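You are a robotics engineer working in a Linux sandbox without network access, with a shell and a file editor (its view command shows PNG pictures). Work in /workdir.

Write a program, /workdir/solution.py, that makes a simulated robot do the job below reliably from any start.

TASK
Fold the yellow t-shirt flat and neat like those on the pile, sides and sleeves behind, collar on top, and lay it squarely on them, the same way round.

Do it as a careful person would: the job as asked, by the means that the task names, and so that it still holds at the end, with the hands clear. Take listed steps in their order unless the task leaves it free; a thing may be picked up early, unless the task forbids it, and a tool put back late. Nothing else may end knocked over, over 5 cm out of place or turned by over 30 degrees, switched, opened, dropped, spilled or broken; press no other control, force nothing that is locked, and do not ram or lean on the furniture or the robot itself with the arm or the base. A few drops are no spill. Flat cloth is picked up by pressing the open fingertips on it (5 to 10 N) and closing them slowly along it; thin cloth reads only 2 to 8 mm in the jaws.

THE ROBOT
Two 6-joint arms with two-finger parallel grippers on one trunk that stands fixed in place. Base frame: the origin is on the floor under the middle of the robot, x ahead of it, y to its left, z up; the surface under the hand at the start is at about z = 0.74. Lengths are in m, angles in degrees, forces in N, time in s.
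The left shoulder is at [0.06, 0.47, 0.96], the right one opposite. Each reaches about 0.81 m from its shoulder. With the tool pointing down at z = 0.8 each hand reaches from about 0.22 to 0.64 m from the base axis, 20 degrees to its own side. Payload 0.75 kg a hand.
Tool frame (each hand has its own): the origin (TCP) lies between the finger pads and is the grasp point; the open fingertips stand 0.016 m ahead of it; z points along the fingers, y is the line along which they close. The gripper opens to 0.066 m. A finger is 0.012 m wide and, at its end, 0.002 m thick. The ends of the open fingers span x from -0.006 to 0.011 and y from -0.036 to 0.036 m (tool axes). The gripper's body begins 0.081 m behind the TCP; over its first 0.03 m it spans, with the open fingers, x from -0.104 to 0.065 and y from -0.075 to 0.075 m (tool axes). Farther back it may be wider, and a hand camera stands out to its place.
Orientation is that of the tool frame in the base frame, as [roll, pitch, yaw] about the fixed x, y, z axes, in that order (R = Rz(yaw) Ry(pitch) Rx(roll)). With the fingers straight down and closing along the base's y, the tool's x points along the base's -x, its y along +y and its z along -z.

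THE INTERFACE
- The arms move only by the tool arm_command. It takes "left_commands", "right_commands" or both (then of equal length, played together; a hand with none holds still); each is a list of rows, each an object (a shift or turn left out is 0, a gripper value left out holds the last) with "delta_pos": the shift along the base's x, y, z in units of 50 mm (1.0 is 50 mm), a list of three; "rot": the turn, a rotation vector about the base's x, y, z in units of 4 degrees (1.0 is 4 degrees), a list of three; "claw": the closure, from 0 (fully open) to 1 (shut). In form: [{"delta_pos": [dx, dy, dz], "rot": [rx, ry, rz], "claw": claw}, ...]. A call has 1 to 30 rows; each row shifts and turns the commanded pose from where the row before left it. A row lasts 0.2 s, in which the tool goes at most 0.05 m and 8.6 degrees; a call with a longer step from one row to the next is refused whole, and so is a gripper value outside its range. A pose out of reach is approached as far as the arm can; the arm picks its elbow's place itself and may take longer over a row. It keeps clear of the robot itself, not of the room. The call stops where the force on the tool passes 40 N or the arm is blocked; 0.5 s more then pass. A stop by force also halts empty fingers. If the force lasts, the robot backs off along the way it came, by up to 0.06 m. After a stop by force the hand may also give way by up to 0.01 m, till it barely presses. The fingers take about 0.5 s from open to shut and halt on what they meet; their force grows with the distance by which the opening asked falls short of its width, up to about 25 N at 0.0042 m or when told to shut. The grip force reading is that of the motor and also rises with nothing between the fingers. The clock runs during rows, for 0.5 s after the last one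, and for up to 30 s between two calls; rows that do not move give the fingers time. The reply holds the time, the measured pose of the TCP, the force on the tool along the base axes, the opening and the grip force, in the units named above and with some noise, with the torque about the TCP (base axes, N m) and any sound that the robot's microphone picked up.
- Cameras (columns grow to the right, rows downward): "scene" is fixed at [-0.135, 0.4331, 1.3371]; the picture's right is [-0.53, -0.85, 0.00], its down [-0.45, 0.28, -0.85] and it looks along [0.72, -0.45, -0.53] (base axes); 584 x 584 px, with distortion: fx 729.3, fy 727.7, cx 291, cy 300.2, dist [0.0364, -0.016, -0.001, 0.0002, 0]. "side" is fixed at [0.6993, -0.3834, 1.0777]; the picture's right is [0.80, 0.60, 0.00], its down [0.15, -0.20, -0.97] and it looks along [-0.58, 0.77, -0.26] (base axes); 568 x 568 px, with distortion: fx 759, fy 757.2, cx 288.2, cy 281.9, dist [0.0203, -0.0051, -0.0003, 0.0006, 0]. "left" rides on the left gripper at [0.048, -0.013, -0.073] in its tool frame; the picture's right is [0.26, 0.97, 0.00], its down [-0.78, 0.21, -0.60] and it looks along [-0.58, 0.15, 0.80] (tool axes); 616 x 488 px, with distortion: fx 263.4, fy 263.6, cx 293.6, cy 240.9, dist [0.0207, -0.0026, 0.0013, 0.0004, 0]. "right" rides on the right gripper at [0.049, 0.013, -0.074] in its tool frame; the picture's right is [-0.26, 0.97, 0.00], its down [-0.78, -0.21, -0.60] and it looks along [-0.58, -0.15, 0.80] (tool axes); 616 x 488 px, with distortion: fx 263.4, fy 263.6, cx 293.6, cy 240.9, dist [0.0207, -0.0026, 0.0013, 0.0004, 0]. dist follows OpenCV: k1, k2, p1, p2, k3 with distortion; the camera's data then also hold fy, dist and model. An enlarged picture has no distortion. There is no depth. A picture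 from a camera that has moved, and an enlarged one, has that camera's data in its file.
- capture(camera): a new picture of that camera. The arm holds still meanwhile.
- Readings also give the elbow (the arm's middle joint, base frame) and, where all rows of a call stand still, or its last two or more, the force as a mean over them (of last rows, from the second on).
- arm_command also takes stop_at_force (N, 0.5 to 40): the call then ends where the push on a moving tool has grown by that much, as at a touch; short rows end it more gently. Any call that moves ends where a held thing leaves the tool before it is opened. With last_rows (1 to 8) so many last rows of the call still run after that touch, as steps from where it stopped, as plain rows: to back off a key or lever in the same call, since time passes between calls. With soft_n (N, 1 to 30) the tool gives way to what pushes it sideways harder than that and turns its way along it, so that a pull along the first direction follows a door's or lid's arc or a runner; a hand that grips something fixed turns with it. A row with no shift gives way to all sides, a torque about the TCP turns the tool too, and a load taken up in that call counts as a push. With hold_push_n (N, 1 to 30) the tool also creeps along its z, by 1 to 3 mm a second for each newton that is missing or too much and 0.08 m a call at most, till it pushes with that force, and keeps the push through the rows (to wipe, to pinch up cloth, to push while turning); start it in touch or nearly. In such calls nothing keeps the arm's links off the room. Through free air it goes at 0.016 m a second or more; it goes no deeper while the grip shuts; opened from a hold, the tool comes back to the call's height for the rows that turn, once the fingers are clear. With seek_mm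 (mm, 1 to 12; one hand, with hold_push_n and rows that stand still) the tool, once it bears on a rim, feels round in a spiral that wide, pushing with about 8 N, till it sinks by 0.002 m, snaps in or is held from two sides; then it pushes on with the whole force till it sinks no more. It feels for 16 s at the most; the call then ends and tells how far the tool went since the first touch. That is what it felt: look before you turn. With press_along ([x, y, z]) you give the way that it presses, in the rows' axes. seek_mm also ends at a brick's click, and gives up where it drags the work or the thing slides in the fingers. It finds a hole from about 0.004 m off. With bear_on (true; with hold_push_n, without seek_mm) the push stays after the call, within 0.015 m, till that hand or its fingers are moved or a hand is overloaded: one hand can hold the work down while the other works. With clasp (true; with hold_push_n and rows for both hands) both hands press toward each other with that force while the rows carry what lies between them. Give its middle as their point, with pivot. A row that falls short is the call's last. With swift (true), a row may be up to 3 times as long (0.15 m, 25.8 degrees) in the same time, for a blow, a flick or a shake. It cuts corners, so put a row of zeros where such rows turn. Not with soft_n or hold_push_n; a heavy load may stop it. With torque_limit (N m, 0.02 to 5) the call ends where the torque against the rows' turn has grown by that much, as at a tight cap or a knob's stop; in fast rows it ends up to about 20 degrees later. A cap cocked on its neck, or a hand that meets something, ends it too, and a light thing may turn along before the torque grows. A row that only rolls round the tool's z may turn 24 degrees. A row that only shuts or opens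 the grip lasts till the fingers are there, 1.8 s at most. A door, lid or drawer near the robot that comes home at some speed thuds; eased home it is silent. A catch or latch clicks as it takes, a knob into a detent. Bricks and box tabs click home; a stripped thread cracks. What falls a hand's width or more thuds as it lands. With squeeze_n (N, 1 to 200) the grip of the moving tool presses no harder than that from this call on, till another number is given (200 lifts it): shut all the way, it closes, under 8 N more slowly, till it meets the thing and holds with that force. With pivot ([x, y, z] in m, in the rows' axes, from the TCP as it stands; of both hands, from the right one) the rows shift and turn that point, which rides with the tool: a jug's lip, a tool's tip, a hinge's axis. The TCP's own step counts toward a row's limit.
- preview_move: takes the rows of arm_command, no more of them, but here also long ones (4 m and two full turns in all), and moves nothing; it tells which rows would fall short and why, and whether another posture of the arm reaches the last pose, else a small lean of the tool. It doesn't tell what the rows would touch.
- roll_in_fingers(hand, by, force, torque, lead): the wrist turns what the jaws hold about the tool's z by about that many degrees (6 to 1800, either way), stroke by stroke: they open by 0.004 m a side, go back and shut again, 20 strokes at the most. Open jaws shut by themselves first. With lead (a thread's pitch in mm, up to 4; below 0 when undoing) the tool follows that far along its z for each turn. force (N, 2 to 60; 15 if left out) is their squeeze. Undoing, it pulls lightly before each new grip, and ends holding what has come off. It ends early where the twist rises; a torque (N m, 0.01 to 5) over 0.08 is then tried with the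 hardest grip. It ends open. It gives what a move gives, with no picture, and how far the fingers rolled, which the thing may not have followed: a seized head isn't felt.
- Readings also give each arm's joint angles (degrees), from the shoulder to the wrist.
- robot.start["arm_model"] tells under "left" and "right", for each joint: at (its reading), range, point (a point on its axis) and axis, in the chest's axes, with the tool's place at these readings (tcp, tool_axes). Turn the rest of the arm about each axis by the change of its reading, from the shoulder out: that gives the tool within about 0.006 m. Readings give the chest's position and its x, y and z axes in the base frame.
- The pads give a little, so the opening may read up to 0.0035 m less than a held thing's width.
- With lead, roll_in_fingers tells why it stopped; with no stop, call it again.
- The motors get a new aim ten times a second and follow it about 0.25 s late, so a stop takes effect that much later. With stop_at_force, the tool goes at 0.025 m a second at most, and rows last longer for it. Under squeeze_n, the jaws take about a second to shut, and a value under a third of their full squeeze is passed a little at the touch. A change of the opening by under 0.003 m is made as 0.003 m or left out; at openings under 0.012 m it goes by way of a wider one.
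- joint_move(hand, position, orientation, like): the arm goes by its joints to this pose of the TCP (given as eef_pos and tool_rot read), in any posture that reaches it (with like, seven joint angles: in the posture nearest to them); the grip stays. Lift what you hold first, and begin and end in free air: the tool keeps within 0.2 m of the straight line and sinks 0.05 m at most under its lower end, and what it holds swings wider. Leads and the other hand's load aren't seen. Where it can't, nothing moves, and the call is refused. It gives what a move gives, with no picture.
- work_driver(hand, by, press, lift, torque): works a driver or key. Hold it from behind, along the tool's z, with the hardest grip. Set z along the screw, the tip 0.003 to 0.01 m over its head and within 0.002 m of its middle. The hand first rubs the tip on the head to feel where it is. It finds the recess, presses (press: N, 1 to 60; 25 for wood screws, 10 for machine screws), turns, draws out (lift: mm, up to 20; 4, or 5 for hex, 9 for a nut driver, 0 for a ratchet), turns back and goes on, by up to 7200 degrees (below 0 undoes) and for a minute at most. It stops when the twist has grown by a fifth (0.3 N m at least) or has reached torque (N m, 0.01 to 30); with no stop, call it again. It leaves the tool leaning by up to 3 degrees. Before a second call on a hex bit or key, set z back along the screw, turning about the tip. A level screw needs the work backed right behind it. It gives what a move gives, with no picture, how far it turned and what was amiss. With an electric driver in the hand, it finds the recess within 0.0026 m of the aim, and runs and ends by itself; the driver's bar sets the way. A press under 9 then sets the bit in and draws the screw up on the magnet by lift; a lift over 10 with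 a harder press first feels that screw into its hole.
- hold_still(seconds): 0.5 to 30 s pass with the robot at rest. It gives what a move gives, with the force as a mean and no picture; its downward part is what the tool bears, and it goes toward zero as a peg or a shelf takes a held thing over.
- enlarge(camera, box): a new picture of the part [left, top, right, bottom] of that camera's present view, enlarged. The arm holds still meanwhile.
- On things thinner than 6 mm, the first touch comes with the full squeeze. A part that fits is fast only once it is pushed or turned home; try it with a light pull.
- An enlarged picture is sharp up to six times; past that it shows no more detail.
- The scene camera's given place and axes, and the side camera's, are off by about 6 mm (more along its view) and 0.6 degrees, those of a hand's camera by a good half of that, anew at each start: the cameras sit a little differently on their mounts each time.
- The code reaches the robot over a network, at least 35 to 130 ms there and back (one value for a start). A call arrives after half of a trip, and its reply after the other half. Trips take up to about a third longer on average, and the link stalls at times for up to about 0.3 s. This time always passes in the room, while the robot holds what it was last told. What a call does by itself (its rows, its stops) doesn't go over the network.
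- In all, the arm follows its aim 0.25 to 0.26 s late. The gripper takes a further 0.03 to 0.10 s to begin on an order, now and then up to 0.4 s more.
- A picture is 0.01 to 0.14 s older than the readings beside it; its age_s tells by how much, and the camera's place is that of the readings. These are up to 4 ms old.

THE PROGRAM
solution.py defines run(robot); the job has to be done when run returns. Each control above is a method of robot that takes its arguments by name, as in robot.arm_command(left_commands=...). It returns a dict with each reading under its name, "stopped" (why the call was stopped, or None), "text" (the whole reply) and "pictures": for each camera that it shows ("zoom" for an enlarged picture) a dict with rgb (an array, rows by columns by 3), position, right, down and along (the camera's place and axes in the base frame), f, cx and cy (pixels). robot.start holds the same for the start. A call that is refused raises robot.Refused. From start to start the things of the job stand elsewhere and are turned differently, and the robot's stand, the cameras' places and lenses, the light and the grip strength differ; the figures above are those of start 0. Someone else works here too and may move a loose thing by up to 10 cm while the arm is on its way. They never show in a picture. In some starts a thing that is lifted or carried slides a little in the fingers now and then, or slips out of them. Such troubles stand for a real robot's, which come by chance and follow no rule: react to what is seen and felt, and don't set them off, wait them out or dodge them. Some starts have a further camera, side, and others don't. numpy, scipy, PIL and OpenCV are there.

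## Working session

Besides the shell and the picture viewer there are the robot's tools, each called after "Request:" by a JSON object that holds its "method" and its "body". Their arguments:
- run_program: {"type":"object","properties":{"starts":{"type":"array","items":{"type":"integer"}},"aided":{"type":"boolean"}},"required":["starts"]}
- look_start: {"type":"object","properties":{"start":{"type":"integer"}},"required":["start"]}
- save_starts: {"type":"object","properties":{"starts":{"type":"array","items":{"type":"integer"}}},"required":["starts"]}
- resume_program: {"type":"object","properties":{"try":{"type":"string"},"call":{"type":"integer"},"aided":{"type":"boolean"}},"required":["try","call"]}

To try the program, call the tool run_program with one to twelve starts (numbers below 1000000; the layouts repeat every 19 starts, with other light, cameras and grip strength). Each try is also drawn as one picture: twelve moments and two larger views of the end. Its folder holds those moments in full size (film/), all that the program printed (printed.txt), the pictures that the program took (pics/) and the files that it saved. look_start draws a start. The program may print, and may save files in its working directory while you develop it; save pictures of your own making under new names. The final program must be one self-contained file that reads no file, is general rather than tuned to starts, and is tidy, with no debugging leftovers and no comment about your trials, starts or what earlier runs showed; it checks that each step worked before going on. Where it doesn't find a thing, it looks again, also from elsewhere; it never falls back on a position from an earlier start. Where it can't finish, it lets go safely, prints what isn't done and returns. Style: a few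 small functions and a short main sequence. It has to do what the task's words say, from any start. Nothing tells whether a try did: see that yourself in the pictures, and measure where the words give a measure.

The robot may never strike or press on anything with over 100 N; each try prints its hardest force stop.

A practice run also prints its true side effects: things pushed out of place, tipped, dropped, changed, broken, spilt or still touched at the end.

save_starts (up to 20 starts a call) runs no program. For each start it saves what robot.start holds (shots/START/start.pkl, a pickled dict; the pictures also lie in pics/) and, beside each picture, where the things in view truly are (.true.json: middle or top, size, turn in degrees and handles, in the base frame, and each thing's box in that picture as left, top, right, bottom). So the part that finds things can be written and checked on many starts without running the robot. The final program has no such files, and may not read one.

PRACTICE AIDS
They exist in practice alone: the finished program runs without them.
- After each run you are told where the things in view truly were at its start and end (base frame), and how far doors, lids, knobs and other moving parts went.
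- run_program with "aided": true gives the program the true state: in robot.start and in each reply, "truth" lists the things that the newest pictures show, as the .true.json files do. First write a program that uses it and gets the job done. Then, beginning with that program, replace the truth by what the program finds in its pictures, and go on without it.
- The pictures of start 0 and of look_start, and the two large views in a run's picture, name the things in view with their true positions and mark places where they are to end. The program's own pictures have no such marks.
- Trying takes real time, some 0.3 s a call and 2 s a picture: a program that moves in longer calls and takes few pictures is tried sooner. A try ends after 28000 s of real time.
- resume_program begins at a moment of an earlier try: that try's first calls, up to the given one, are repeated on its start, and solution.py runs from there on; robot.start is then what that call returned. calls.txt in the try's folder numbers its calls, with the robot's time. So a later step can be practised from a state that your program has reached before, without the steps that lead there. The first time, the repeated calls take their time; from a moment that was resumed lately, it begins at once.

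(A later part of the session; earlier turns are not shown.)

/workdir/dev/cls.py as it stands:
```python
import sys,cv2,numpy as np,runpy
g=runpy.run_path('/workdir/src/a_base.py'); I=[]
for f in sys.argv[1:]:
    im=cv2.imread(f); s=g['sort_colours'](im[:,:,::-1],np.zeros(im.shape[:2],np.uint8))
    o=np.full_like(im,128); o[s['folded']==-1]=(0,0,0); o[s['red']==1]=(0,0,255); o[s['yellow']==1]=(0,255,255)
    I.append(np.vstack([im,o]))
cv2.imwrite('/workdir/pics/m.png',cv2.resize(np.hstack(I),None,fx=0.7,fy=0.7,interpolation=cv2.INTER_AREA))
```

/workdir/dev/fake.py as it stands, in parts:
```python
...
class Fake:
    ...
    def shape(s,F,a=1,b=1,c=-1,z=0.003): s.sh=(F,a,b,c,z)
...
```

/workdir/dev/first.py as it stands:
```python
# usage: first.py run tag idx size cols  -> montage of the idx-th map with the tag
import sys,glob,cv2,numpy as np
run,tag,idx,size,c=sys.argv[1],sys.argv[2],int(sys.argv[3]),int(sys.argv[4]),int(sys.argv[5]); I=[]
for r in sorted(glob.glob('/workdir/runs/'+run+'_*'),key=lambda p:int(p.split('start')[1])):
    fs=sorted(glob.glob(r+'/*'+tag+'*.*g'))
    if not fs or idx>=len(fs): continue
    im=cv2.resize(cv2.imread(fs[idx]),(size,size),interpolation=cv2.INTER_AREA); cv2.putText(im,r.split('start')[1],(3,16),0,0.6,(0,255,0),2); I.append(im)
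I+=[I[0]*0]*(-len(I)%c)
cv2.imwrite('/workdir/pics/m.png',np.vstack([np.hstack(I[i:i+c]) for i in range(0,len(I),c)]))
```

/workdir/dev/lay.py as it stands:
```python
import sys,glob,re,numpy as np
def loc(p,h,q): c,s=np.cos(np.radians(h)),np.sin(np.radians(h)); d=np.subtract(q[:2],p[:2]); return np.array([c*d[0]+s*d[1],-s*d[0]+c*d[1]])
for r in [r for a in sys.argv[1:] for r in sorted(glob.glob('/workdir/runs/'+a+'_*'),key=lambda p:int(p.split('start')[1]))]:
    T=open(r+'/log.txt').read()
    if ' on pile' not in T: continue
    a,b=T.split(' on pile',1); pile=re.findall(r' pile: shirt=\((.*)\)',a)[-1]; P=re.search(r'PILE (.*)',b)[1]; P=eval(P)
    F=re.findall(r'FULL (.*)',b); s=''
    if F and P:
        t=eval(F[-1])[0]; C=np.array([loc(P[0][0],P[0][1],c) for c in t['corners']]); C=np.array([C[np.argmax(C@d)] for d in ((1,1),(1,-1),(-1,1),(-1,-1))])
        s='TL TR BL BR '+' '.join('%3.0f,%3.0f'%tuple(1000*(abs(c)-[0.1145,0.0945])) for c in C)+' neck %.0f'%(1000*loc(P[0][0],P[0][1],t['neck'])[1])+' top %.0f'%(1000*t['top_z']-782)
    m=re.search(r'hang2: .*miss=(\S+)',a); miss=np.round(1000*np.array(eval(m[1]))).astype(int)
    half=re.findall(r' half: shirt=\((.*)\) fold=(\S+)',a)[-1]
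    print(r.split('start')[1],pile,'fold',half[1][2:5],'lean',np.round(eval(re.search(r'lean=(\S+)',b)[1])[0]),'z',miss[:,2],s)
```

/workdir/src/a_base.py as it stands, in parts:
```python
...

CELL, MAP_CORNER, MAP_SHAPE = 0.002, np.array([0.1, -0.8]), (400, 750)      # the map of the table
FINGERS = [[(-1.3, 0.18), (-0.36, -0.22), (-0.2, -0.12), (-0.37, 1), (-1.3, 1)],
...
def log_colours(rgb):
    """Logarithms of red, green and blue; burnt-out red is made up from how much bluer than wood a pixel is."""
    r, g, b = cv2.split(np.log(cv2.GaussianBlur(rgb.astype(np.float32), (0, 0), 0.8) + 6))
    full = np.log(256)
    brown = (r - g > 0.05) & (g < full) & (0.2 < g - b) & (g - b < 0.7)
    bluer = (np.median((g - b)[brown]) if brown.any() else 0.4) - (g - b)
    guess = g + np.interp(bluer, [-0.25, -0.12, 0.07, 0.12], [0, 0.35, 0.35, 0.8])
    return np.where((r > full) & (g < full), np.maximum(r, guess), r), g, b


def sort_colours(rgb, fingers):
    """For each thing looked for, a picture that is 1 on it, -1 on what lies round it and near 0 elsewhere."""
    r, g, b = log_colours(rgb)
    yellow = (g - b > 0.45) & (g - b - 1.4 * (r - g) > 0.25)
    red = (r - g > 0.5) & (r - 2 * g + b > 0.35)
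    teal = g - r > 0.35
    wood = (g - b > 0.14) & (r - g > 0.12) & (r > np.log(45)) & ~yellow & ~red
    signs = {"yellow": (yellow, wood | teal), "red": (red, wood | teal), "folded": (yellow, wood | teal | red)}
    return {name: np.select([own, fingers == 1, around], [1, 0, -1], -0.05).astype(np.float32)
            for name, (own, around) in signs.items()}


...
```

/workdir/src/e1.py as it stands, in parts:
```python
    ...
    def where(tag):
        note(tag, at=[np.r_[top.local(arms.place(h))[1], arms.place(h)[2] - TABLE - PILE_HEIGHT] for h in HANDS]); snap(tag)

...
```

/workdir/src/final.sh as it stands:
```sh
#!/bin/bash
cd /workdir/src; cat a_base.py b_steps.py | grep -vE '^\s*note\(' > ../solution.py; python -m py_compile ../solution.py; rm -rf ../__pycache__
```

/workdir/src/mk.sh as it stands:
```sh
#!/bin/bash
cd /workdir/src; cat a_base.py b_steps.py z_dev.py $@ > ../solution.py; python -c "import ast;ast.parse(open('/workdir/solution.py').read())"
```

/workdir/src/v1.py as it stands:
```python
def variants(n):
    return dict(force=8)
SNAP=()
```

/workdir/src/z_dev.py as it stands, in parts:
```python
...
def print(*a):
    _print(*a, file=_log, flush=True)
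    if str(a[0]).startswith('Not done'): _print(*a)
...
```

View /workdir/pics/m.png

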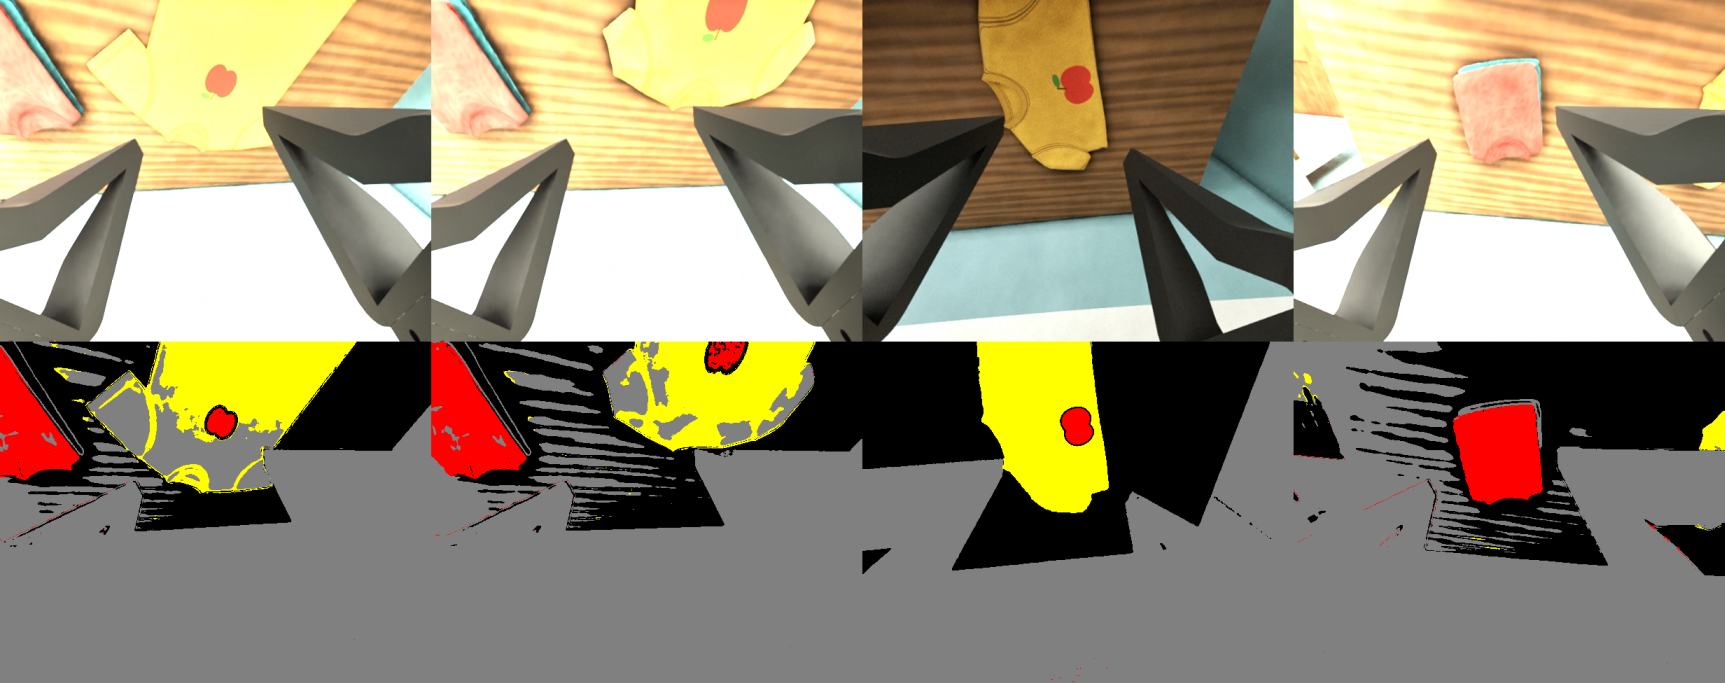

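```bash
cd /workdir; python - <<'E'
import re
p='src/a_base.py'; s=open(p).read()
s=s.replace("""    yellow = (g - b > 0.45) & (g - b - 1.4 * (r - g) > 0.25)
""","""    yellow = (g - b > 0.45) & (g - b - 1.4 * (r - g) > 0.25) | (g > BURNT) & (g - b > 0.27)
""")
s=s.replace("""    full = np.log(256)
""","").replace("< full","< BURNT").replace("> full","> BURNT")
s=s.replace("""CELL, MAP_CORNER, MAP_SHAPE""","""BURNT = np.log(256)                 # the brightness over which a colour is burnt out
CELL, MAP_CORNER, MAP_SHAPE""",1)
open(p,'w').write(s)
E
diff src/a_o7.py src/a_base.py; python dev/cls.py runs/052_start169/pics/{006_right,052_right,072_right,085_right}.png
```

```text
34a35
> BURNT = np.log(256)                 # the brightness over which a colour is burnt out
212a214,222
> def log_colours(rgb):
>     """Logarithms of red, green and blue; burnt-out red is made up from how much bluer than wood a pixel is."""
>     r, g, b = cv2.split(np.log(cv2.GaussianBlur(rgb.astype(np.float32), (0, 0), 0.8) + 6))
>     brown = (r - g > 0.05) & (g < BURNT) & (0.2 < g - b) & (g - b < 0.7)
>     bluer = (np.median((g - b)[brown]) if brown.any() else 0.4) - (g - b)
>     guess = g + np.interp(bluer, [-0.25, -0.12, 0.07, 0.12], [0, 0.35, 0.35, 0.8])
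>     return np.where((r > BURNT) & (g < BURNT), np.maximum(r, guess), r), g, b
> 
> 
215,216c225,226
<     r, g, b = cv2.split(np.log(cv2.GaussianBlur(rgb.astype(np.float32), (0, 0), 0.8) + 6))
<     yellow = (g - b > 0.45) & (g - b - 1.4 * (r - g) > 0.25)
---
>     r, g, b = log_colours(rgb)
>     yellow = (g - b > 0.45) & (g - b - 1.4 * (r - g) > 0.25) | (g > BURNT) & (g - b > 0.27)
```

View /workdir/pics/m.png

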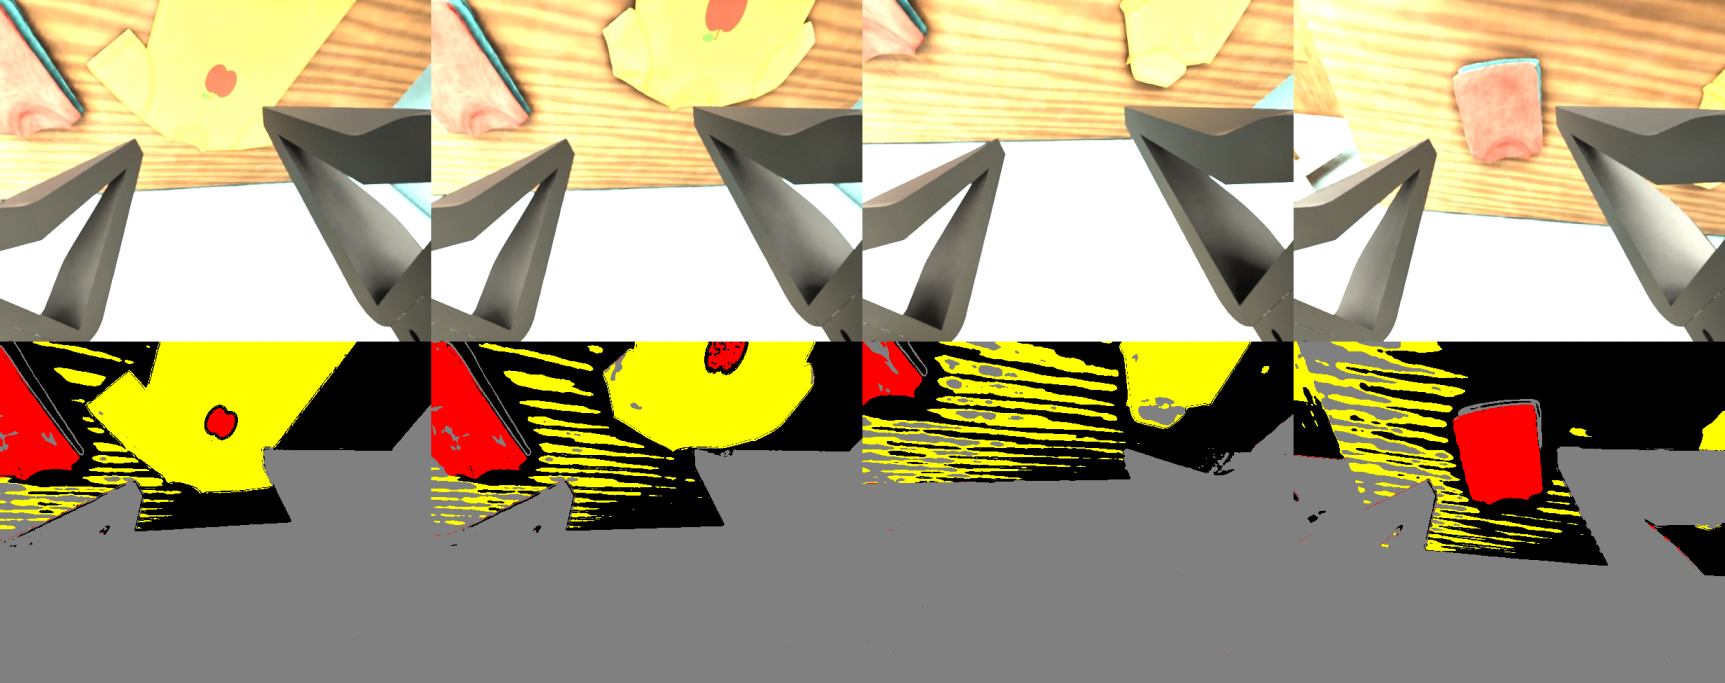

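```bash
cd /workdir; python - <<'E'
p='src/a_base.py'; s=open(p).read()
s=s.replace("""    yellow = (g - b > 0.45) & (g - b - 1.4 * (r - g) > 0.25) | (g > BURNT) & (g - b > 0.27)
""","""    yellow = (g - b > 0.45) & (g - b - 1.4 * (r - g) > 0.25)
    washed_out = (yellow | (g > BURNT) & (g - b > 0.2)).astype(np.uint8)        # yellow, where wider than wood grain
    yellow |= cv2.morphologyEx(washed_out, cv2.MORPH_OPEN, np.ones((35, 35), np.uint8)) == 1
""")
open(p,'w').write(s)
E
python dev/cls.py runs/052_start169/pics/{006_right,052_right,072_right,085_right}.png
```

```text
(no output)
```

View /workdir/pics/m.png

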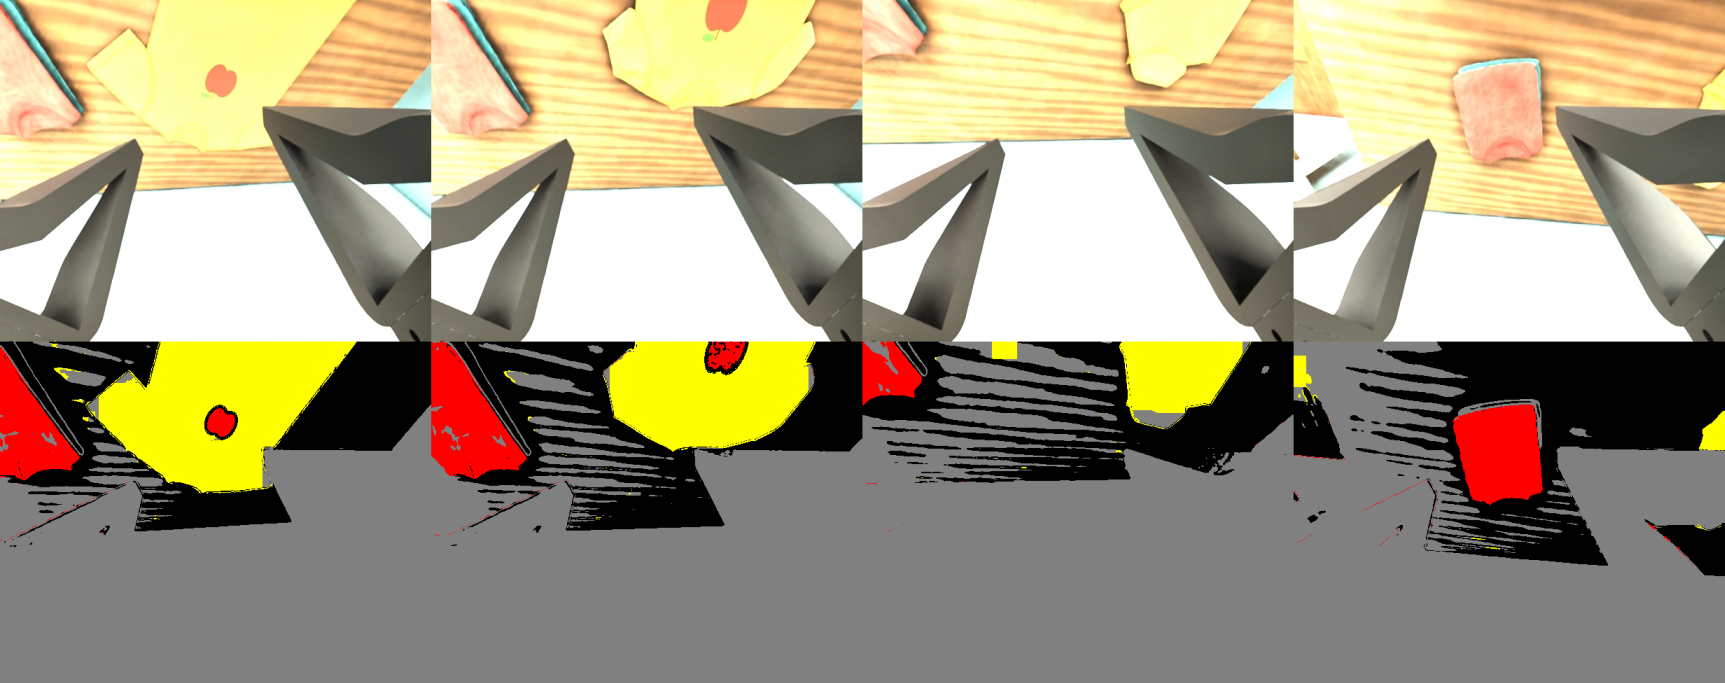

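```bash
cd /workdir; cat > dev/same.py <<'E'
import sys,cv2,numpy as np,runpy,glob
a=runpy.run_path('/workdir/src/a_o7.py'); b=runpy.run_path('/workdir/src/a_base.py')
for d in sorted(glob.glob('/workdir/runs/05[012]_start*')):
    fs=sorted(glob.glob(d+'/pics/*_right.png')+glob.glob(d+'/pics/*_left.png'))[::5]
    worst=(0,'')
    for f in fs:
        im=cv2.imread(f)[:,:,::-1]; z=np.zeros(im.shape[:2],np.uint8)
        x=a['sort_colours'](im,z); y=b['sort_colours'](im,z)
        n=max((x[k]!=y[k]).sum() for k in x)
        worst=max(worst,(n,f.split('/')[-1]))
    print(d.split('/')[-1],len(fs),worst)
E
python dev/same.py
```

```text
050_start135 13 (np.int64(0), '227_right.png')
050_start136 14 (np.int64(3345), '130_left.png')
050_start137 14 (np.int64(5372), '174_left.png')
050_start139 15 (np.int64(465), '059_left.png')
050_start141 14 (np.int64(18650), '165_right.png')
050_start143 12 (np.int64(8439), '036_right.png')
050_start147 15 (np.int64(10134), '083_right.png')
050_start148 14 (np.int64(15211), '096_right.png')
050_start149 13 (np.int64(20549), '097_right.png')
050_start150 14 (np.int64(1215), '053_left.png')
050_start151 15 (np.int64(1840), '147_right.png')
050_start152 14 (np.int64(8836), '006_right.png')
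051_start134 14 (np.int64(526), '006_right.png')
051_start138 14 (np.int64(15740), '038_right.png')
051_start140 12 (np.int64(249), '055_left.png')
051_start142 13 (np.int64(939), '037_right.png')
051_start144 13 (np.int64(0), '210_right.png')
051_start145 12 (np.int64(1265), '037_right.png')
051_start146 13 (np.int64(22), '006_right.png')
051_start154 13 (np.int64(1793), '056_left.png')
051_start155 14 (np.int64(4252), '054_left.png')
051_start158 15 (np.int64(5467), '038_right.png')
051_start167 14 (np.int64(30), '015_left.png')
051_start168 13 (np.int64(11443), '038_right.png')
052_start153 14 (np.int64(4839), '177_left.png')
052_start156 14 (np.int64(12177), '056_left.png')
052_start157 14 (np.int64(94), '177_left.png')
052_start159 12 (np.int64(5667), '054_left.png')
052_start160 14 (np.int64(3748), '128_left.png')
052_start162 12 (np.int64(9), '181_right.png')
052_start163 13 (np.int64(1642), '173_left.png')
052_start164 12 (np.int64(11289), '055_left.png')
052_start169 14 (np.int64(49914), '135_right.png')
052_start170 15 (np.int64(33), '015_left.png')
052_start171 14 (np.int64(13588), '091_right.png')
052_start187 13 (np.int64(924), '117_right.png')
```

```bash
cd /workdir; cat > dev/cls2.py <<'E'
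import sys,cv2,numpy as np,runpy
G=[runpy.run_path('/workdir/src/a_o7.py'),runpy.run_path('/workdir/src/a_base.py')]; I=[]
for f in sys.argv[1:]:
    im=cv2.imread(f); col=[im]
    for g in G:
        s=g['sort_colours'](im[:,:,::-1],np.zeros(im.shape[:2],np.uint8))
        o=np.full_like(im,128); o[s['folded']==-1]=(0,0,0); o[s['red']==1]=(0,0,255); o[s['yellow']==1]=(0,255,255); col.append(o)
    I.append(np.vstack(col))
cv2.imwrite('/workdir/pics/m.png',cv2.resize(np.hstack(I),None,fx=0.55,fy=0.55,interpolation=cv2.INTER_AREA))
E
python dev/cls2.py runs/050_start141/pics/165_right.png runs/050_start149/pics/097_right.png runs/051_start138/pics/038_right.png runs/052_start156/pics/056_left.png runs/052_start171/pics/091_right.png
```

```text
(no output)
```

View /workdir/pics/m.png

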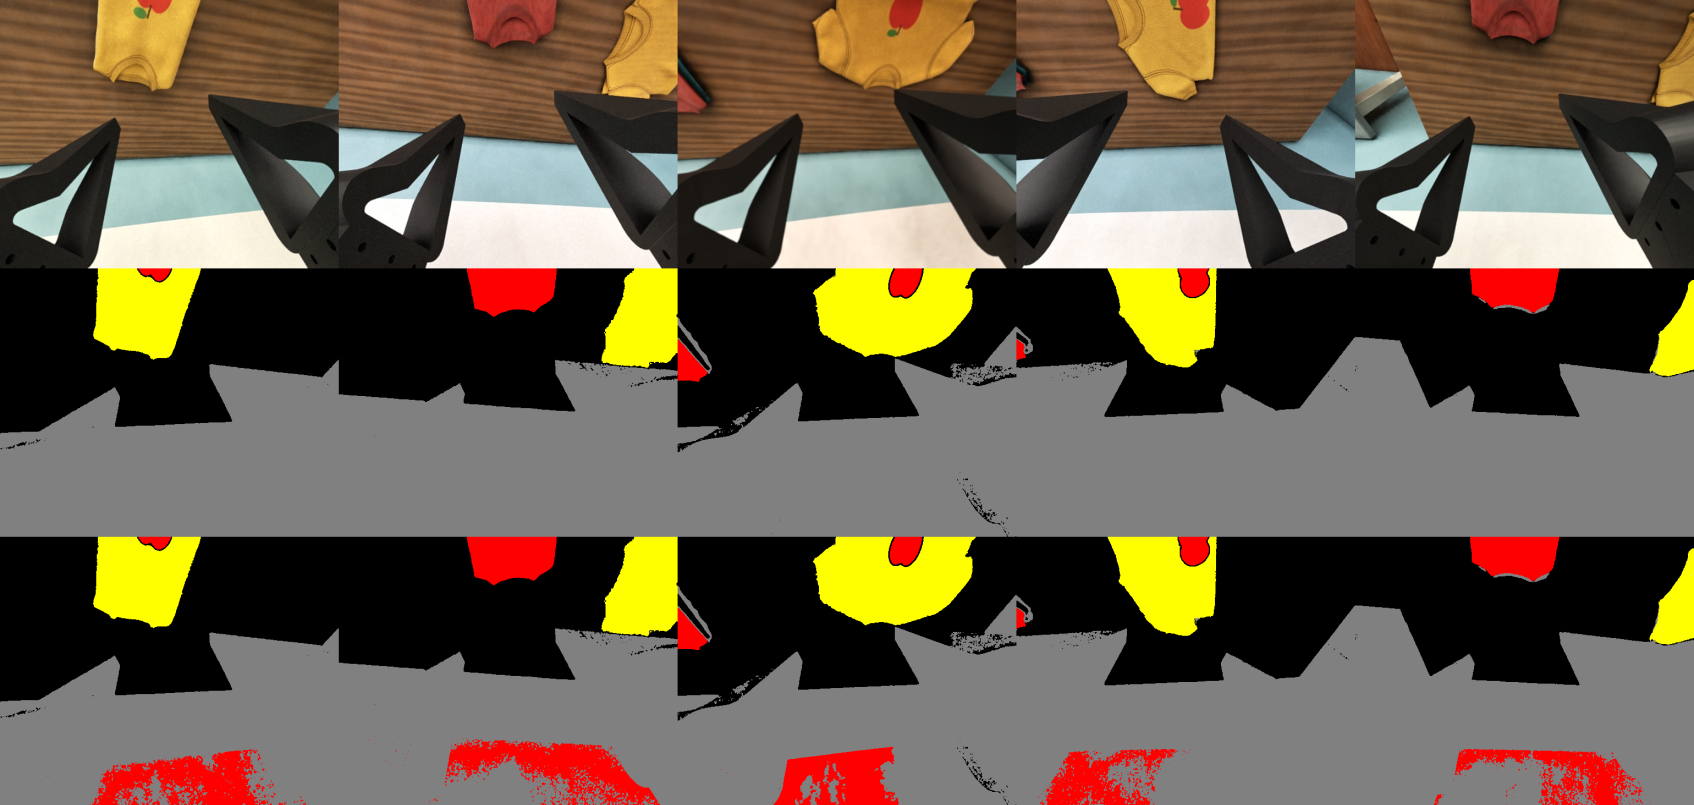

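```bash
cd /workdir; python - <<'E'
p='src/a_base.py'; s=open(p).read()
i=s.index("def log_colours"); j=s.index("def sort_colours")
s=s[:i]+'''def log_colours(rgb):
    """Logarithms of red, green and blue; where the table's red is burnt out, it is guessed from the other two."""
    r, g, b = cv2.split(np.log(cv2.GaussianBlur(rgb.astype(np.float32), (0, 0), 0.8) + 6))
    brown = (r - g > 0.05) & (g < BURNT) & (0.2 < g - b) & (g - b < 0.7)
    if (r[brown] > BURNT).sum() > 0.1 * brown.sum():
        bluer = np.median((g - b)[brown]) - (g - b)
        guess = g + np.interp(bluer, [-0.25, -0.12, 0.07, 0.12], [0, 0.35, 0.35, 0.8])
        r = np.where((r > BURNT) & (g < BURNT), np.maximum(r, guess), r)
    return r, g, b


'''+s[j:]
open(p,'w').write(s)
E
python dev/same.py | awk '{print $1,$3,$4}' | column -c 200; python dev/cls.py runs/052_start169/pics/{006_right,052_right,072_right,085_right}.png
```

```text
bash: column: command not found
```

```bash
cd /workdir; python dev/same.py | grep -v 'int64(0)'; python - <<'E'
import cv2,numpy as np,glob
for f in sorted(glob.glob('/workdir/runs/052_start169/pics/*_right.png')):
    rgb=cv2.imread(f)[:,:,::-1]
    r, g, b = cv2.split(np.log(cv2.GaussianBlur(rgb.astype(np.float32), (0, 0), 0.8) + 6)); B=np.log(256)
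    brown = (r - g > 0.05) & (g < B) & (0.2 < g - b) & (g - b < 0.7)
    print(round((r[brown]>B).mean(),2),end=' ')
E
```

```text
052_start153 14 (np.int64(43), '177_left.png')
052_start169 14 (np.int64(49914), '135_right.png')
0.75 0.4 0.62 0.66 0.48 0.36 0.56 0.68 0.52 0.4 0.32 0.7 0.68 0.52 0.73 0.75 0.43 0.42 0.67 0.83 0.86 0.65 0.44 0.45 0.69 0.76 0.42 0.74 0.82 0.86 0.7 0.41 0.41 0.72 0.82 0.42 0.71 0.84 0.85 0.73 0.44 0.42 0.64 0.84 0.39 0.71 0.85 0.83 0.68 0.44 0.44 0.7 0.83 
```

```bash
cd /workdir; bash src/mk.sh v1.py
```

```text
(no output)
```

Request:
{"method": "run_program", "body": {"starts": [169,172,173,174,175,176], "aided": true}}

```text
start 169: the program ran to its end; ended at 246 s after 204 calls; force stops 0; side effects: none; picture: runs/059_start169/film.png
truly, at the start (base frame, m): yellow t-shirt middle [0.469, 0.026, 0.742], its own corners (two of the hem, then the upper outer ends) [[0.316, 0.268, 0.742], [0.192, -0.041, 0.742], [0.48, -0.25, 0.743], [0.67, 0.217, 0.743]], the middle of its top edge [0.657, -0.05, 0.742], 100% lying open; folded red t-shirt middle [0.502, -0.394, 0.771], turned -76.0 degrees; folded teal t-shirt middle [0.501, -0.385, 0.75], turned -79.0 degrees
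truly, at the end (base frame, m): yellow t-shirt middle [0.48, -0.391, 0.793], its own corners (two of the hem, then the upper outer ends) [[0.562, -0.351, 0.783], [0.577, -0.389, 0.783], [0.506, -0.351, 0.791], [0.515, -0.429, 0.782]], the middle of its top edge [0.593, -0.361, 0.783], 29% lying open; folded red t-shirt middle [0.49, -0.385, 0.771], turned -81.0 degrees; folded teal t-shirt middle [0.491, -0.379, 0.75], turned -81.0 degrees

start 172: the program ran to its end; ended at 246 s after 211 calls; force stops 0; side effects: none; picture: runs/059_start172/film.png
truly, at the start (base frame, m): yellow t-shirt middle [0.471, 0.036, 0.742], its own corners (two of the hem, then the upper outer ends) [[0.315, 0.274, 0.742], [0.195, -0.036, 0.742], [0.487, -0.241, 0.743], [0.668, 0.23, 0.743]], the middle of its top edge [0.66, -0.037, 0.742], 100% lying open; folded red t-shirt middle [0.488, -0.464, 0.771], turned -95.0 degrees
truly, at the end (base frame, m): yellow t-shirt middle [0.473, -0.465, 0.792], its own corners (two of the hem, then the upper outer ends) [[0.571, -0.447, 0.783], [0.563, -0.478, 0.783], [0.523, -0.445, 0.791], [0.489, -0.512, 0.783]], the middle of its top edge [0.587, -0.469, 0.784], 29% lying open; folded red t-shirt middle [0.483, -0.464, 0.771], turned -94.0 degrees; folded teal t-shirt middle [0.483, -0.466, 0.75], turned -95.0 degrees

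start 173: the program ran to its end; ended at 255 s after 221 calls; force stops 0; side effects: none; picture: runs/059_start173/film.png
truly, at the start (base frame, m): yellow t-shirt middle [0.457, -0.081, 0.742], its own corners (two of the hem, then the upper outer ends) [[0.254, 0.119, 0.742], [0.203, -0.21, 0.742], [0.532, -0.348, 0.743], [0.609, 0.151, 0.743]], the middle of its top edge [0.657, -0.112, 0.742], 100% lying open; folded red t-shirt middle [0.334, -0.563, 0.771], turned -84.0 degrees
truly, at the end (base frame, m): yellow t-shirt middle [0.327, -0.565, 0.792], its own corners (two of the hem, then the upper outer ends) [[0.411, -0.54, 0.783], [0.422, -0.584, 0.783], [0.355, -0.514, 0.791], [0.367, -0.604, 0.782]], the middle of its top edge [0.444, -0.567, 0.786], 29% lying open; folded red t-shirt middle [0.343, -0.566, 0.771], turned -86.0 degrees; folded teal t-shirt middle [0.345, -0.562, 0.75], turned -88.0 degrees

start 174: the program ran to its end; ended at 249 s after 210 calls; force stops 0; side effects: none; picture: runs/059_start174/film.png
truly, at the start (base frame, m): yellow t-shirt middle [0.473, 0.047, 0.742], its own corners (two of the hem, then the upper outer ends) [[0.234, 0.202, 0.742], [0.25, -0.13, 0.742], [0.6, -0.199, 0.743], [0.575, 0.305, 0.743]], the middle of its top edge [0.676, 0.057, 0.742], 100% lying open
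truly, at the end (base frame, m): yellow t-shirt middle [0.405, -0.476, 0.793], its own corners (two of the hem, then the upper outer ends) [[0.501, -0.48, 0.783], [0.486, -0.539, 0.783], [0.439, -0.451, 0.791], [0.434, -0.524, 0.787]], the middle of its top edge [0.509, -0.517, 0.784], 29% lying open; folded red t-shirt middle [0.41, -0.476, 0.771], turned -106.0 degrees; folded teal t-shirt middle [0.41, -0.478, 0.75], turned -107.0 degrees

start 175: the program ran to its end; ended at 241 s after 212 calls; force stops 0; side effects: none; picture: runs/059_start175/film.png
truly, at the start (base frame, m): yellow t-shirt middle [0.452, 0.077, 0.742], its own corners (two of the hem, then the upper outer ends) [[0.234, 0.26, 0.742], [0.209, -0.072, 0.742], [0.548, -0.184, 0.743], [0.585, 0.32, 0.743]], the middle of its top edge [0.654, 0.061, 0.742], 100% lying open
truly, at the end (base frame, m): yellow t-shirt middle [0.497, -0.349, 0.793], its own corners (two of the hem, then the upper outer ends) [[0.567, -0.296, 0.783], [0.587, -0.327, 0.783], [0.521, -0.313, 0.791], [0.547, -0.373, 0.782]], the middle of its top edge [0.605, -0.301, 0.783], 29% lying open; folded red t-shirt middle [0.516, -0.333, 0.771], turned -66.0 degrees; folded teal t-shirt middle [0.521, -0.333, 0.75], turned -66.0 degrees

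start 176: the program ran to its end; ended at 263 s after 215 calls; force stops 0; side effects: none; picture: runs/059_start176/film.png
truly, at the start (base frame, m): yellow t-shirt middle [0.461, -0.064, 0.742], its own corners (two of the hem, then the upper outer ends) [[0.253, 0.131, 0.742], [0.21, -0.199, 0.742], [0.542, -0.329, 0.743], [0.607, 0.171, 0.743]], the middle of its top edge [0.662, -0.09, 0.742], 100% lying open; folded red t-shirt middle [0.525, -0.506, 0.771], turned -81.0 degrees; folded teal t-shirt middle [0.524, -0.498, 0.75], turned -84.0 degrees
truly, at the end (base frame, m): yellow t-shirt middle [0.515, -0.495, 0.792], its own corners (two of the hem, then the upper outer ends) [[0.597, -0.45, 0.783], [0.596, -0.501, 0.785], [0.56, -0.458, 0.79], [0.546, -0.539, 0.783]], the middle of its top edge [0.633, -0.47, 0.783], 30% lying open; folded red t-shirt middle [0.52, -0.495, 0.771], turned -81.0 degrees; folded teal t-shirt middle [0.519, -0.487, 0.75], turned -82.0 degrees
```

```bash
cd /workdir; tail -n 3 runs/059*/printed.txt; python dev/lay.py 059; python dev/edges.py 059; python dev/first.py 059 result -1 330 3
```

```text
==> runs/059_start169/printed.txt <==

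==> runs/059_start172/printed.txt <==

==> runs/059_start173/printed.txt <==

==> runs/059_start174/printed.txt <==

==> runs/059_start175/printed.txt <==

==> runs/059_start176/printed.txt <==
169 0.427 -0.123 -16.1 fold 21 lean [ 38. -12.] z [-19 -20] TL TR BL BR -19,  3 -13, -4   7,-18  -9, -1 neck 8 top 29
172 0.418 -0.121 -18.7 fold 216 lean [36. -8.] z [-14 -18] TL TR BL BR -25,  2 -22,  0  -3, -8 -10, -1 neck 2 top 29
173 0.386 -0.123 -15.7 fold 215 lean [32. -9.] z [-15 -14] TL TR BL BR -23,  3 -21, -5   4, -4   2, -7 neck -7 top 29
174 0.387 -0.122 -16.8 fold 212 lean [ 35. -11.] z [-16 -19] TL TR BL BR -12,  3 -23,  1  -7, -6  -4, -7 neck -12 top 32
175 0.420 -0.133 -24.0 fold 211 lean [36. -4.] z [-16 -19] TL TR BL BR -30, -4 -33,  1  16,-16   9, -3 neck -6 top 32
176 0.414 -0.116 -16.8 fold 204 lean [35. -9.] z [-15 -20] TL TR BL BR  -3,  0 -12,  5 -10,  2 -13, -9 neck 8 top 29
start near neck | after pat near neck | pile err u v | seen u0 u1 L | far near | left u, fold
[[169.   7.  -8.   7.  -9.  -3.   1.  10.   4. 223.  -2.  -4.  -6. 210.]
 [172.  -3. -10.  -3. -10.   0.   0.   2.  -0. 229.  -0.   0. -10. 216.]
 [173.   3. -13.   4. -13.  -3.   0.  -3.  -3. 234.  -4.   9. -10. 216.]
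 [174.  -7.  -8.  -4.  -9.  -6.   1.   7.   6. 230.   1.   1.  -3. 213.]
 [175.   7. -13.  16. -21.  -2.  -4.  -3. -10. 235. -10.  15. -10. 211.]
 [176.  -5.   0. -10.   0. -10.   3.   9.   9. 235.   1.   4.   5. 204.]]
[173.   0.  -8.   2. -10.  -4.   0.   4.   1. 231.  -2.   4.  -6. 212.] [2. 6. 4. 8. 6. 3. 2. 5. 6. 4. 4. 6. 5. 4.]
```

View /workdir/pics/m.png

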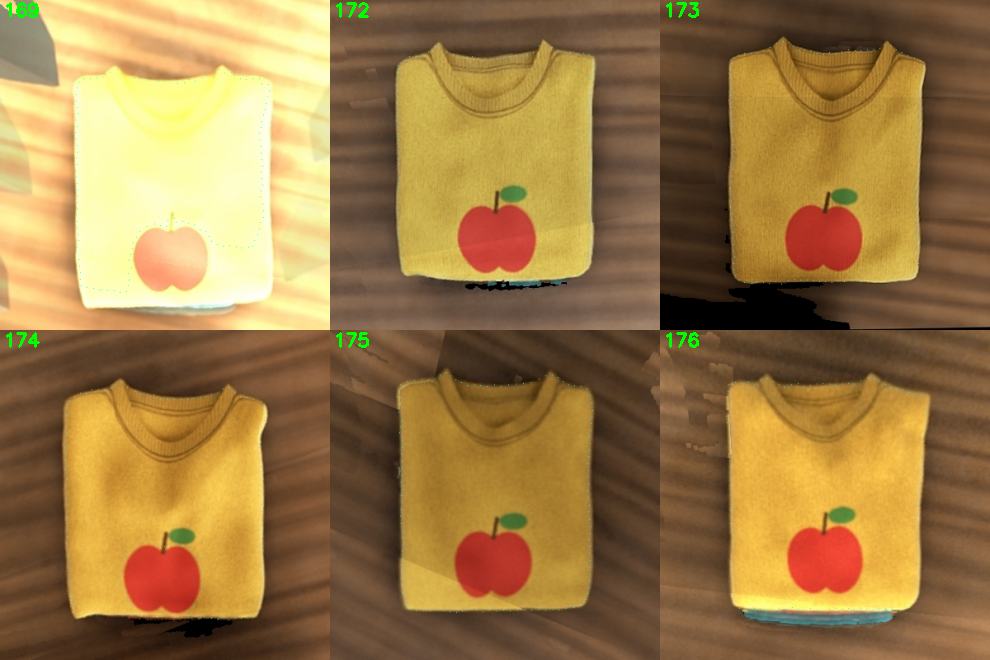

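```bash
cd /workdir; for r in 050 051 052; do python dev/edges.py $r; done; cat dev/edges.py; grep -n "result\|offset\|on pile" runs/059_start175/log.txt | cut -c1-260
```

```text
start near neck | after pat near neck | pile err u v | seen u0 u1 L | far near | left u, fold
[[135.   3. -10.   5. -13.  -7.   1.   2.  -1. 239.  -2.  12.  -4. 208.]
 [136.  -3. -10.  -2. -10.  -4.   3.   3.   2. 236.   2.   5.  -6. 211.]
 [137.   4. -10.  13. -20.  -3.  -3.  -3. -11. 236. -10.  17.  -7. 208.]
 [139.  -2. -13.   0. -14.  -3.  -0.  -1.  -4. 235.  -4.  10.  -2. 213.]
 [141.   1. -12.   4. -14.  -1.  -1.   0.  -1. 228.  -2.   1. -11. 216.]
 [143.  -1.  -8.   1. -10.  -3.   2.   4.   1. 242.   5.   8.  -5. 212.]
 [147.   4.  -8.   4.  -8.  -3.  -2.  -2.  -1. 242.   2.  11.  -2. 210.]
 [148.  -5.  -2.  -7.  -4.  -3.   5.   5.   3. 244.   8.   7.  -6. 212.]
 [149.  -9.  -3.  -7.  -5.  -3.   1.  10.   6. 230.   3.  -2.  -8. 212.]
 [150.  -1. -10.   4. -12.  -4.  -0.   2.  -1. 237.  -1.   9.  -2. 205.]
 [151.   0. -10.   2. -11.  -2.  -1.  -1.  -2. 234.  -2.   7.  -4. 210.]
 [152.   4. -13.   3. -17.  -3.   1.  -2.  -6. 232.  -7.  10.   1. 214.]]
[144.  -0.  -9.   2. -11.  -3.   0.   1.  -1. 236.  -1.   8.  -5. 211.] [6. 4. 3. 5. 4. 1. 2. 3. 4. 5. 5. 5. 3. 3.]
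start near neck | after pat near neck | pile err u v | seen u0 u1 L | far near | left u, fold
[[134.   5. -18.  10. -22.  -2.   1.  -3.  -8. 227. -12.   9.  -5. 214.]
 [138.   8. -15.   9. -17.  -8.   4.  -4.  -9. 237. -13.  21.   0. 209.]
 [140.   8. -25.  14. -29.  -2.   0. -10. -13. 227. -16.  14.  -7. 219.]
 [142.  -1. -13.   2. -13.  -2.   0.  -1.  -2. 228.  -5.   4.  -5. 214.]
 [144.  27. -30.  28. -31.  -9.   2. -16. -17. 235. -23.  28.   2. 210.]
 [145.   7. -20.  17. -28.  -2.  -1.  -7. -15. 229. -17.  16. -10. 216.]
 [146.  10. -12.  11. -15.  -3.   1.  -4.  -7. 237.  -6.  15.  -3. 208.]
 [154.   3.  -9.   7. -11.  -4.   1.  -0.  -2. 242.   0.  13.  -4. 207.]
 [155.   3. -13.   4. -15.  -6.  -1.  -2.  -4. 238.  -6.  15.  -5. 210.]
 [158.   4. -20.   9. -21.  -6.   1.  -1.  -5. 232.  -9.  12.   0. 213.]
 [167.   7. -18.   8. -19.  -1.   3.  -4.  -6. 235.  -4.  10.  -8. 213.]
 [168.  -4. -18.  -4. -19.  -3.   0.   0.  -3. 228.  -6.   5.  -9. 221.]]
[149.   6. -18.  10. -20.  -4.   1.  -4.  -8. 233. -10.  14.  -4. 213.] [11.  7.  6.  8.  6.  2.  1.  4.  5.  5.  6.  6.  4.  4.]
start near neck | after pat near neck | pile err u v | seen u0 u1 L | far near | left u, fold
[[153.  -6.  -4.  -7.  -4.  -4.   2.   4.   2. 237.   2.   6.  -6. 211.]
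 [156.   3.  -9.  12. -16.  -4.  -3.   0.  -8. 236.  -9.  16.  -9. 209.]
 [157.  -8.  -3.  -6.  -3.  -8.   5.   6.   4. 238.   0.   9.   1. 210.]
 [159.   0. -17.   2. -18.   0.   3.  -4.  -5. 225.  -7.   3.  -9. 218.]
 [160.  -7. -10.  -9. -10.   1.  -1.   8.   7. 230.   9.  -8.  -8. 218.]
 [162.   8. -13.   3. -15.  -0.   3.  -4.  -5. 235.  -2.   8.  -6. 215.]
 [163.   1. -11.   2. -13.  -7.   3.   1.  -2. 231.  -7.   9.   3. 213.]
 [164.  -1. -11.   2. -13.  -2.  -1.  -0.  -2. 230.  -3.   4.  -9. 215.]
 [170.  -1.  -9.   2. -11.  -1.  -1.   0.  -4. 243.   2.  12.  -4. 211.]
 [171. -11.  -6.   0.  -7.  -4.   1.   5.   5. 235.   4.   2.   0. 212.]
 [187. -11. -18.  -8. -18.   2.  -0.   4.   3. 222.   1.  -9. -14. 213.]]
[164.  -3. -10.  -0. -12.  -2.   1.   2.  -0. 233.  -1.   5.  -6. 213.] [9. 6. 4. 6. 5. 3. 2. 4. 5. 6. 5. 7. 5. 3.]
import sys,glob,re,numpy as np
def loc(p,h,q): c,s=np.cos(np.radians(h)),np.sin(np.radians(h)); d=np.subtract(q[:2],p[:2]); return np.array([c*d[0]+s*d[1],-s*d[0]+c*d[1]])
for a in sys.argv[1:]:
  R=[]
  for r in sorted(glob.glob('/workdir/runs/'+a+'_*'),key=lambda p:int(p.split('start')[1])):
    T=open(r+'/log.txt').read()
    if ' on pile' not in T: continue
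    x,b=T.split(' on pile',1); P=eval(re.search(r'PILE (.*)',b)[1]); F=[eval(f)[0] for f in re.findall(r'FULL (.*)',b)]
    o=[int(r.split('start')[1])]
    for t in F:
        C=1000*np.array([loc(*P[0],c) for c in t['corners']]); o+=[-C[:,0].min()-114.5, 1000*loc(*P[0],t['neck'])[0]-114.5]
    pile=[float(v) for v in re.findall(r' pile: shirt=\((.*)\)',x)[-1].split()]; e=1000*loc(*P[0],pile)
    off=[1000*np.array(eval(m)) for m in re.findall(r'offset: at=(\S+)',b)]; L=1000*float(re.findall(r'result: .*length=(\S+)',b)[1])
    fit=re.findall(r'leftsees: fit=(\S+)',x); fold=1000*float(re.findall(r' half: .*fold=(\S+)',x)[-1])
    R.append(o+[*e,off[0][0],off[1][0],L,off[1][0]+e[0]+L/2-114.5,-(off[1][0]+e[0])+L/2-114.5,1000*eval(fit[-1])[0] if fit else 0,fold])
  np.set_printoptions(precision=0,suppress=True,linewidth=200); print('start near neck | after pat near neck | pile err u v | seen u0 u1 L | far near | left u, fold'); R=np.array(R); print(R); print(R.mean(0),R.std(0))
40:#130 t146 on pile: widths=[0.0068,0.0062] lean=[[35.6193,-4.3289],[-6.0,15.0]]
41:#139 t158 result: shirt=(0.415 -0.135 -24.1) length=0.2347 width=0.1869
44:#139 t158 offset: at=[-0.0032,-0.0046] turn=-0.0562 corners=[[0.0062,0.0035],[0.006,-0.0056],[-0.0004,0.0037],[-0.0003,-0.0058]]
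46:#146 t170 result: shirt=(0.409 -0.133 -23.1) length=0.2348 width=0.1873
49:#146 t170 offset: at=[-0.0101,-0.0054] turn=0.9116 corners=[[0.0114,0.0063],[0.0144,-0.0081],[-0.0057,0.0026],[-0.0087,-0.0044]]
51:#152 t174 result: shirt=(0.408 -0.133 -23.0) length=0.2352 width=0.1866
60:#169 t192 result: shirt=(0.421 -0.092 -7.5) length=0.2344 width=0.1867
70:#190 t216 result: shirt=(0.432 -0.187 18.0) length=0.2337 width=0.1871
82:#211 t240 result: shirt=(0.501 -0.346 26.1) length=0.2317 width=0.1896
```

```bash
cd /workdir; cp src/a_base.py src/a_o8.py; cp src/b_steps.py src/b_o8.py; bash src/final.sh; wc -l solution.py; grep -nE "note\(|truth|open\(|imwrite|trial|start [0-9]" solution.py; awk 'length>120{print FILENAME": "FNR}' solution.py; python -m pyflakes solution.py 2>&1 | head; md5sum solution.py
```

```text
792 solution.py
python3.13: No module named pyflakes
96cff29df754b1de9000fdbf0b190148  solution.py
```

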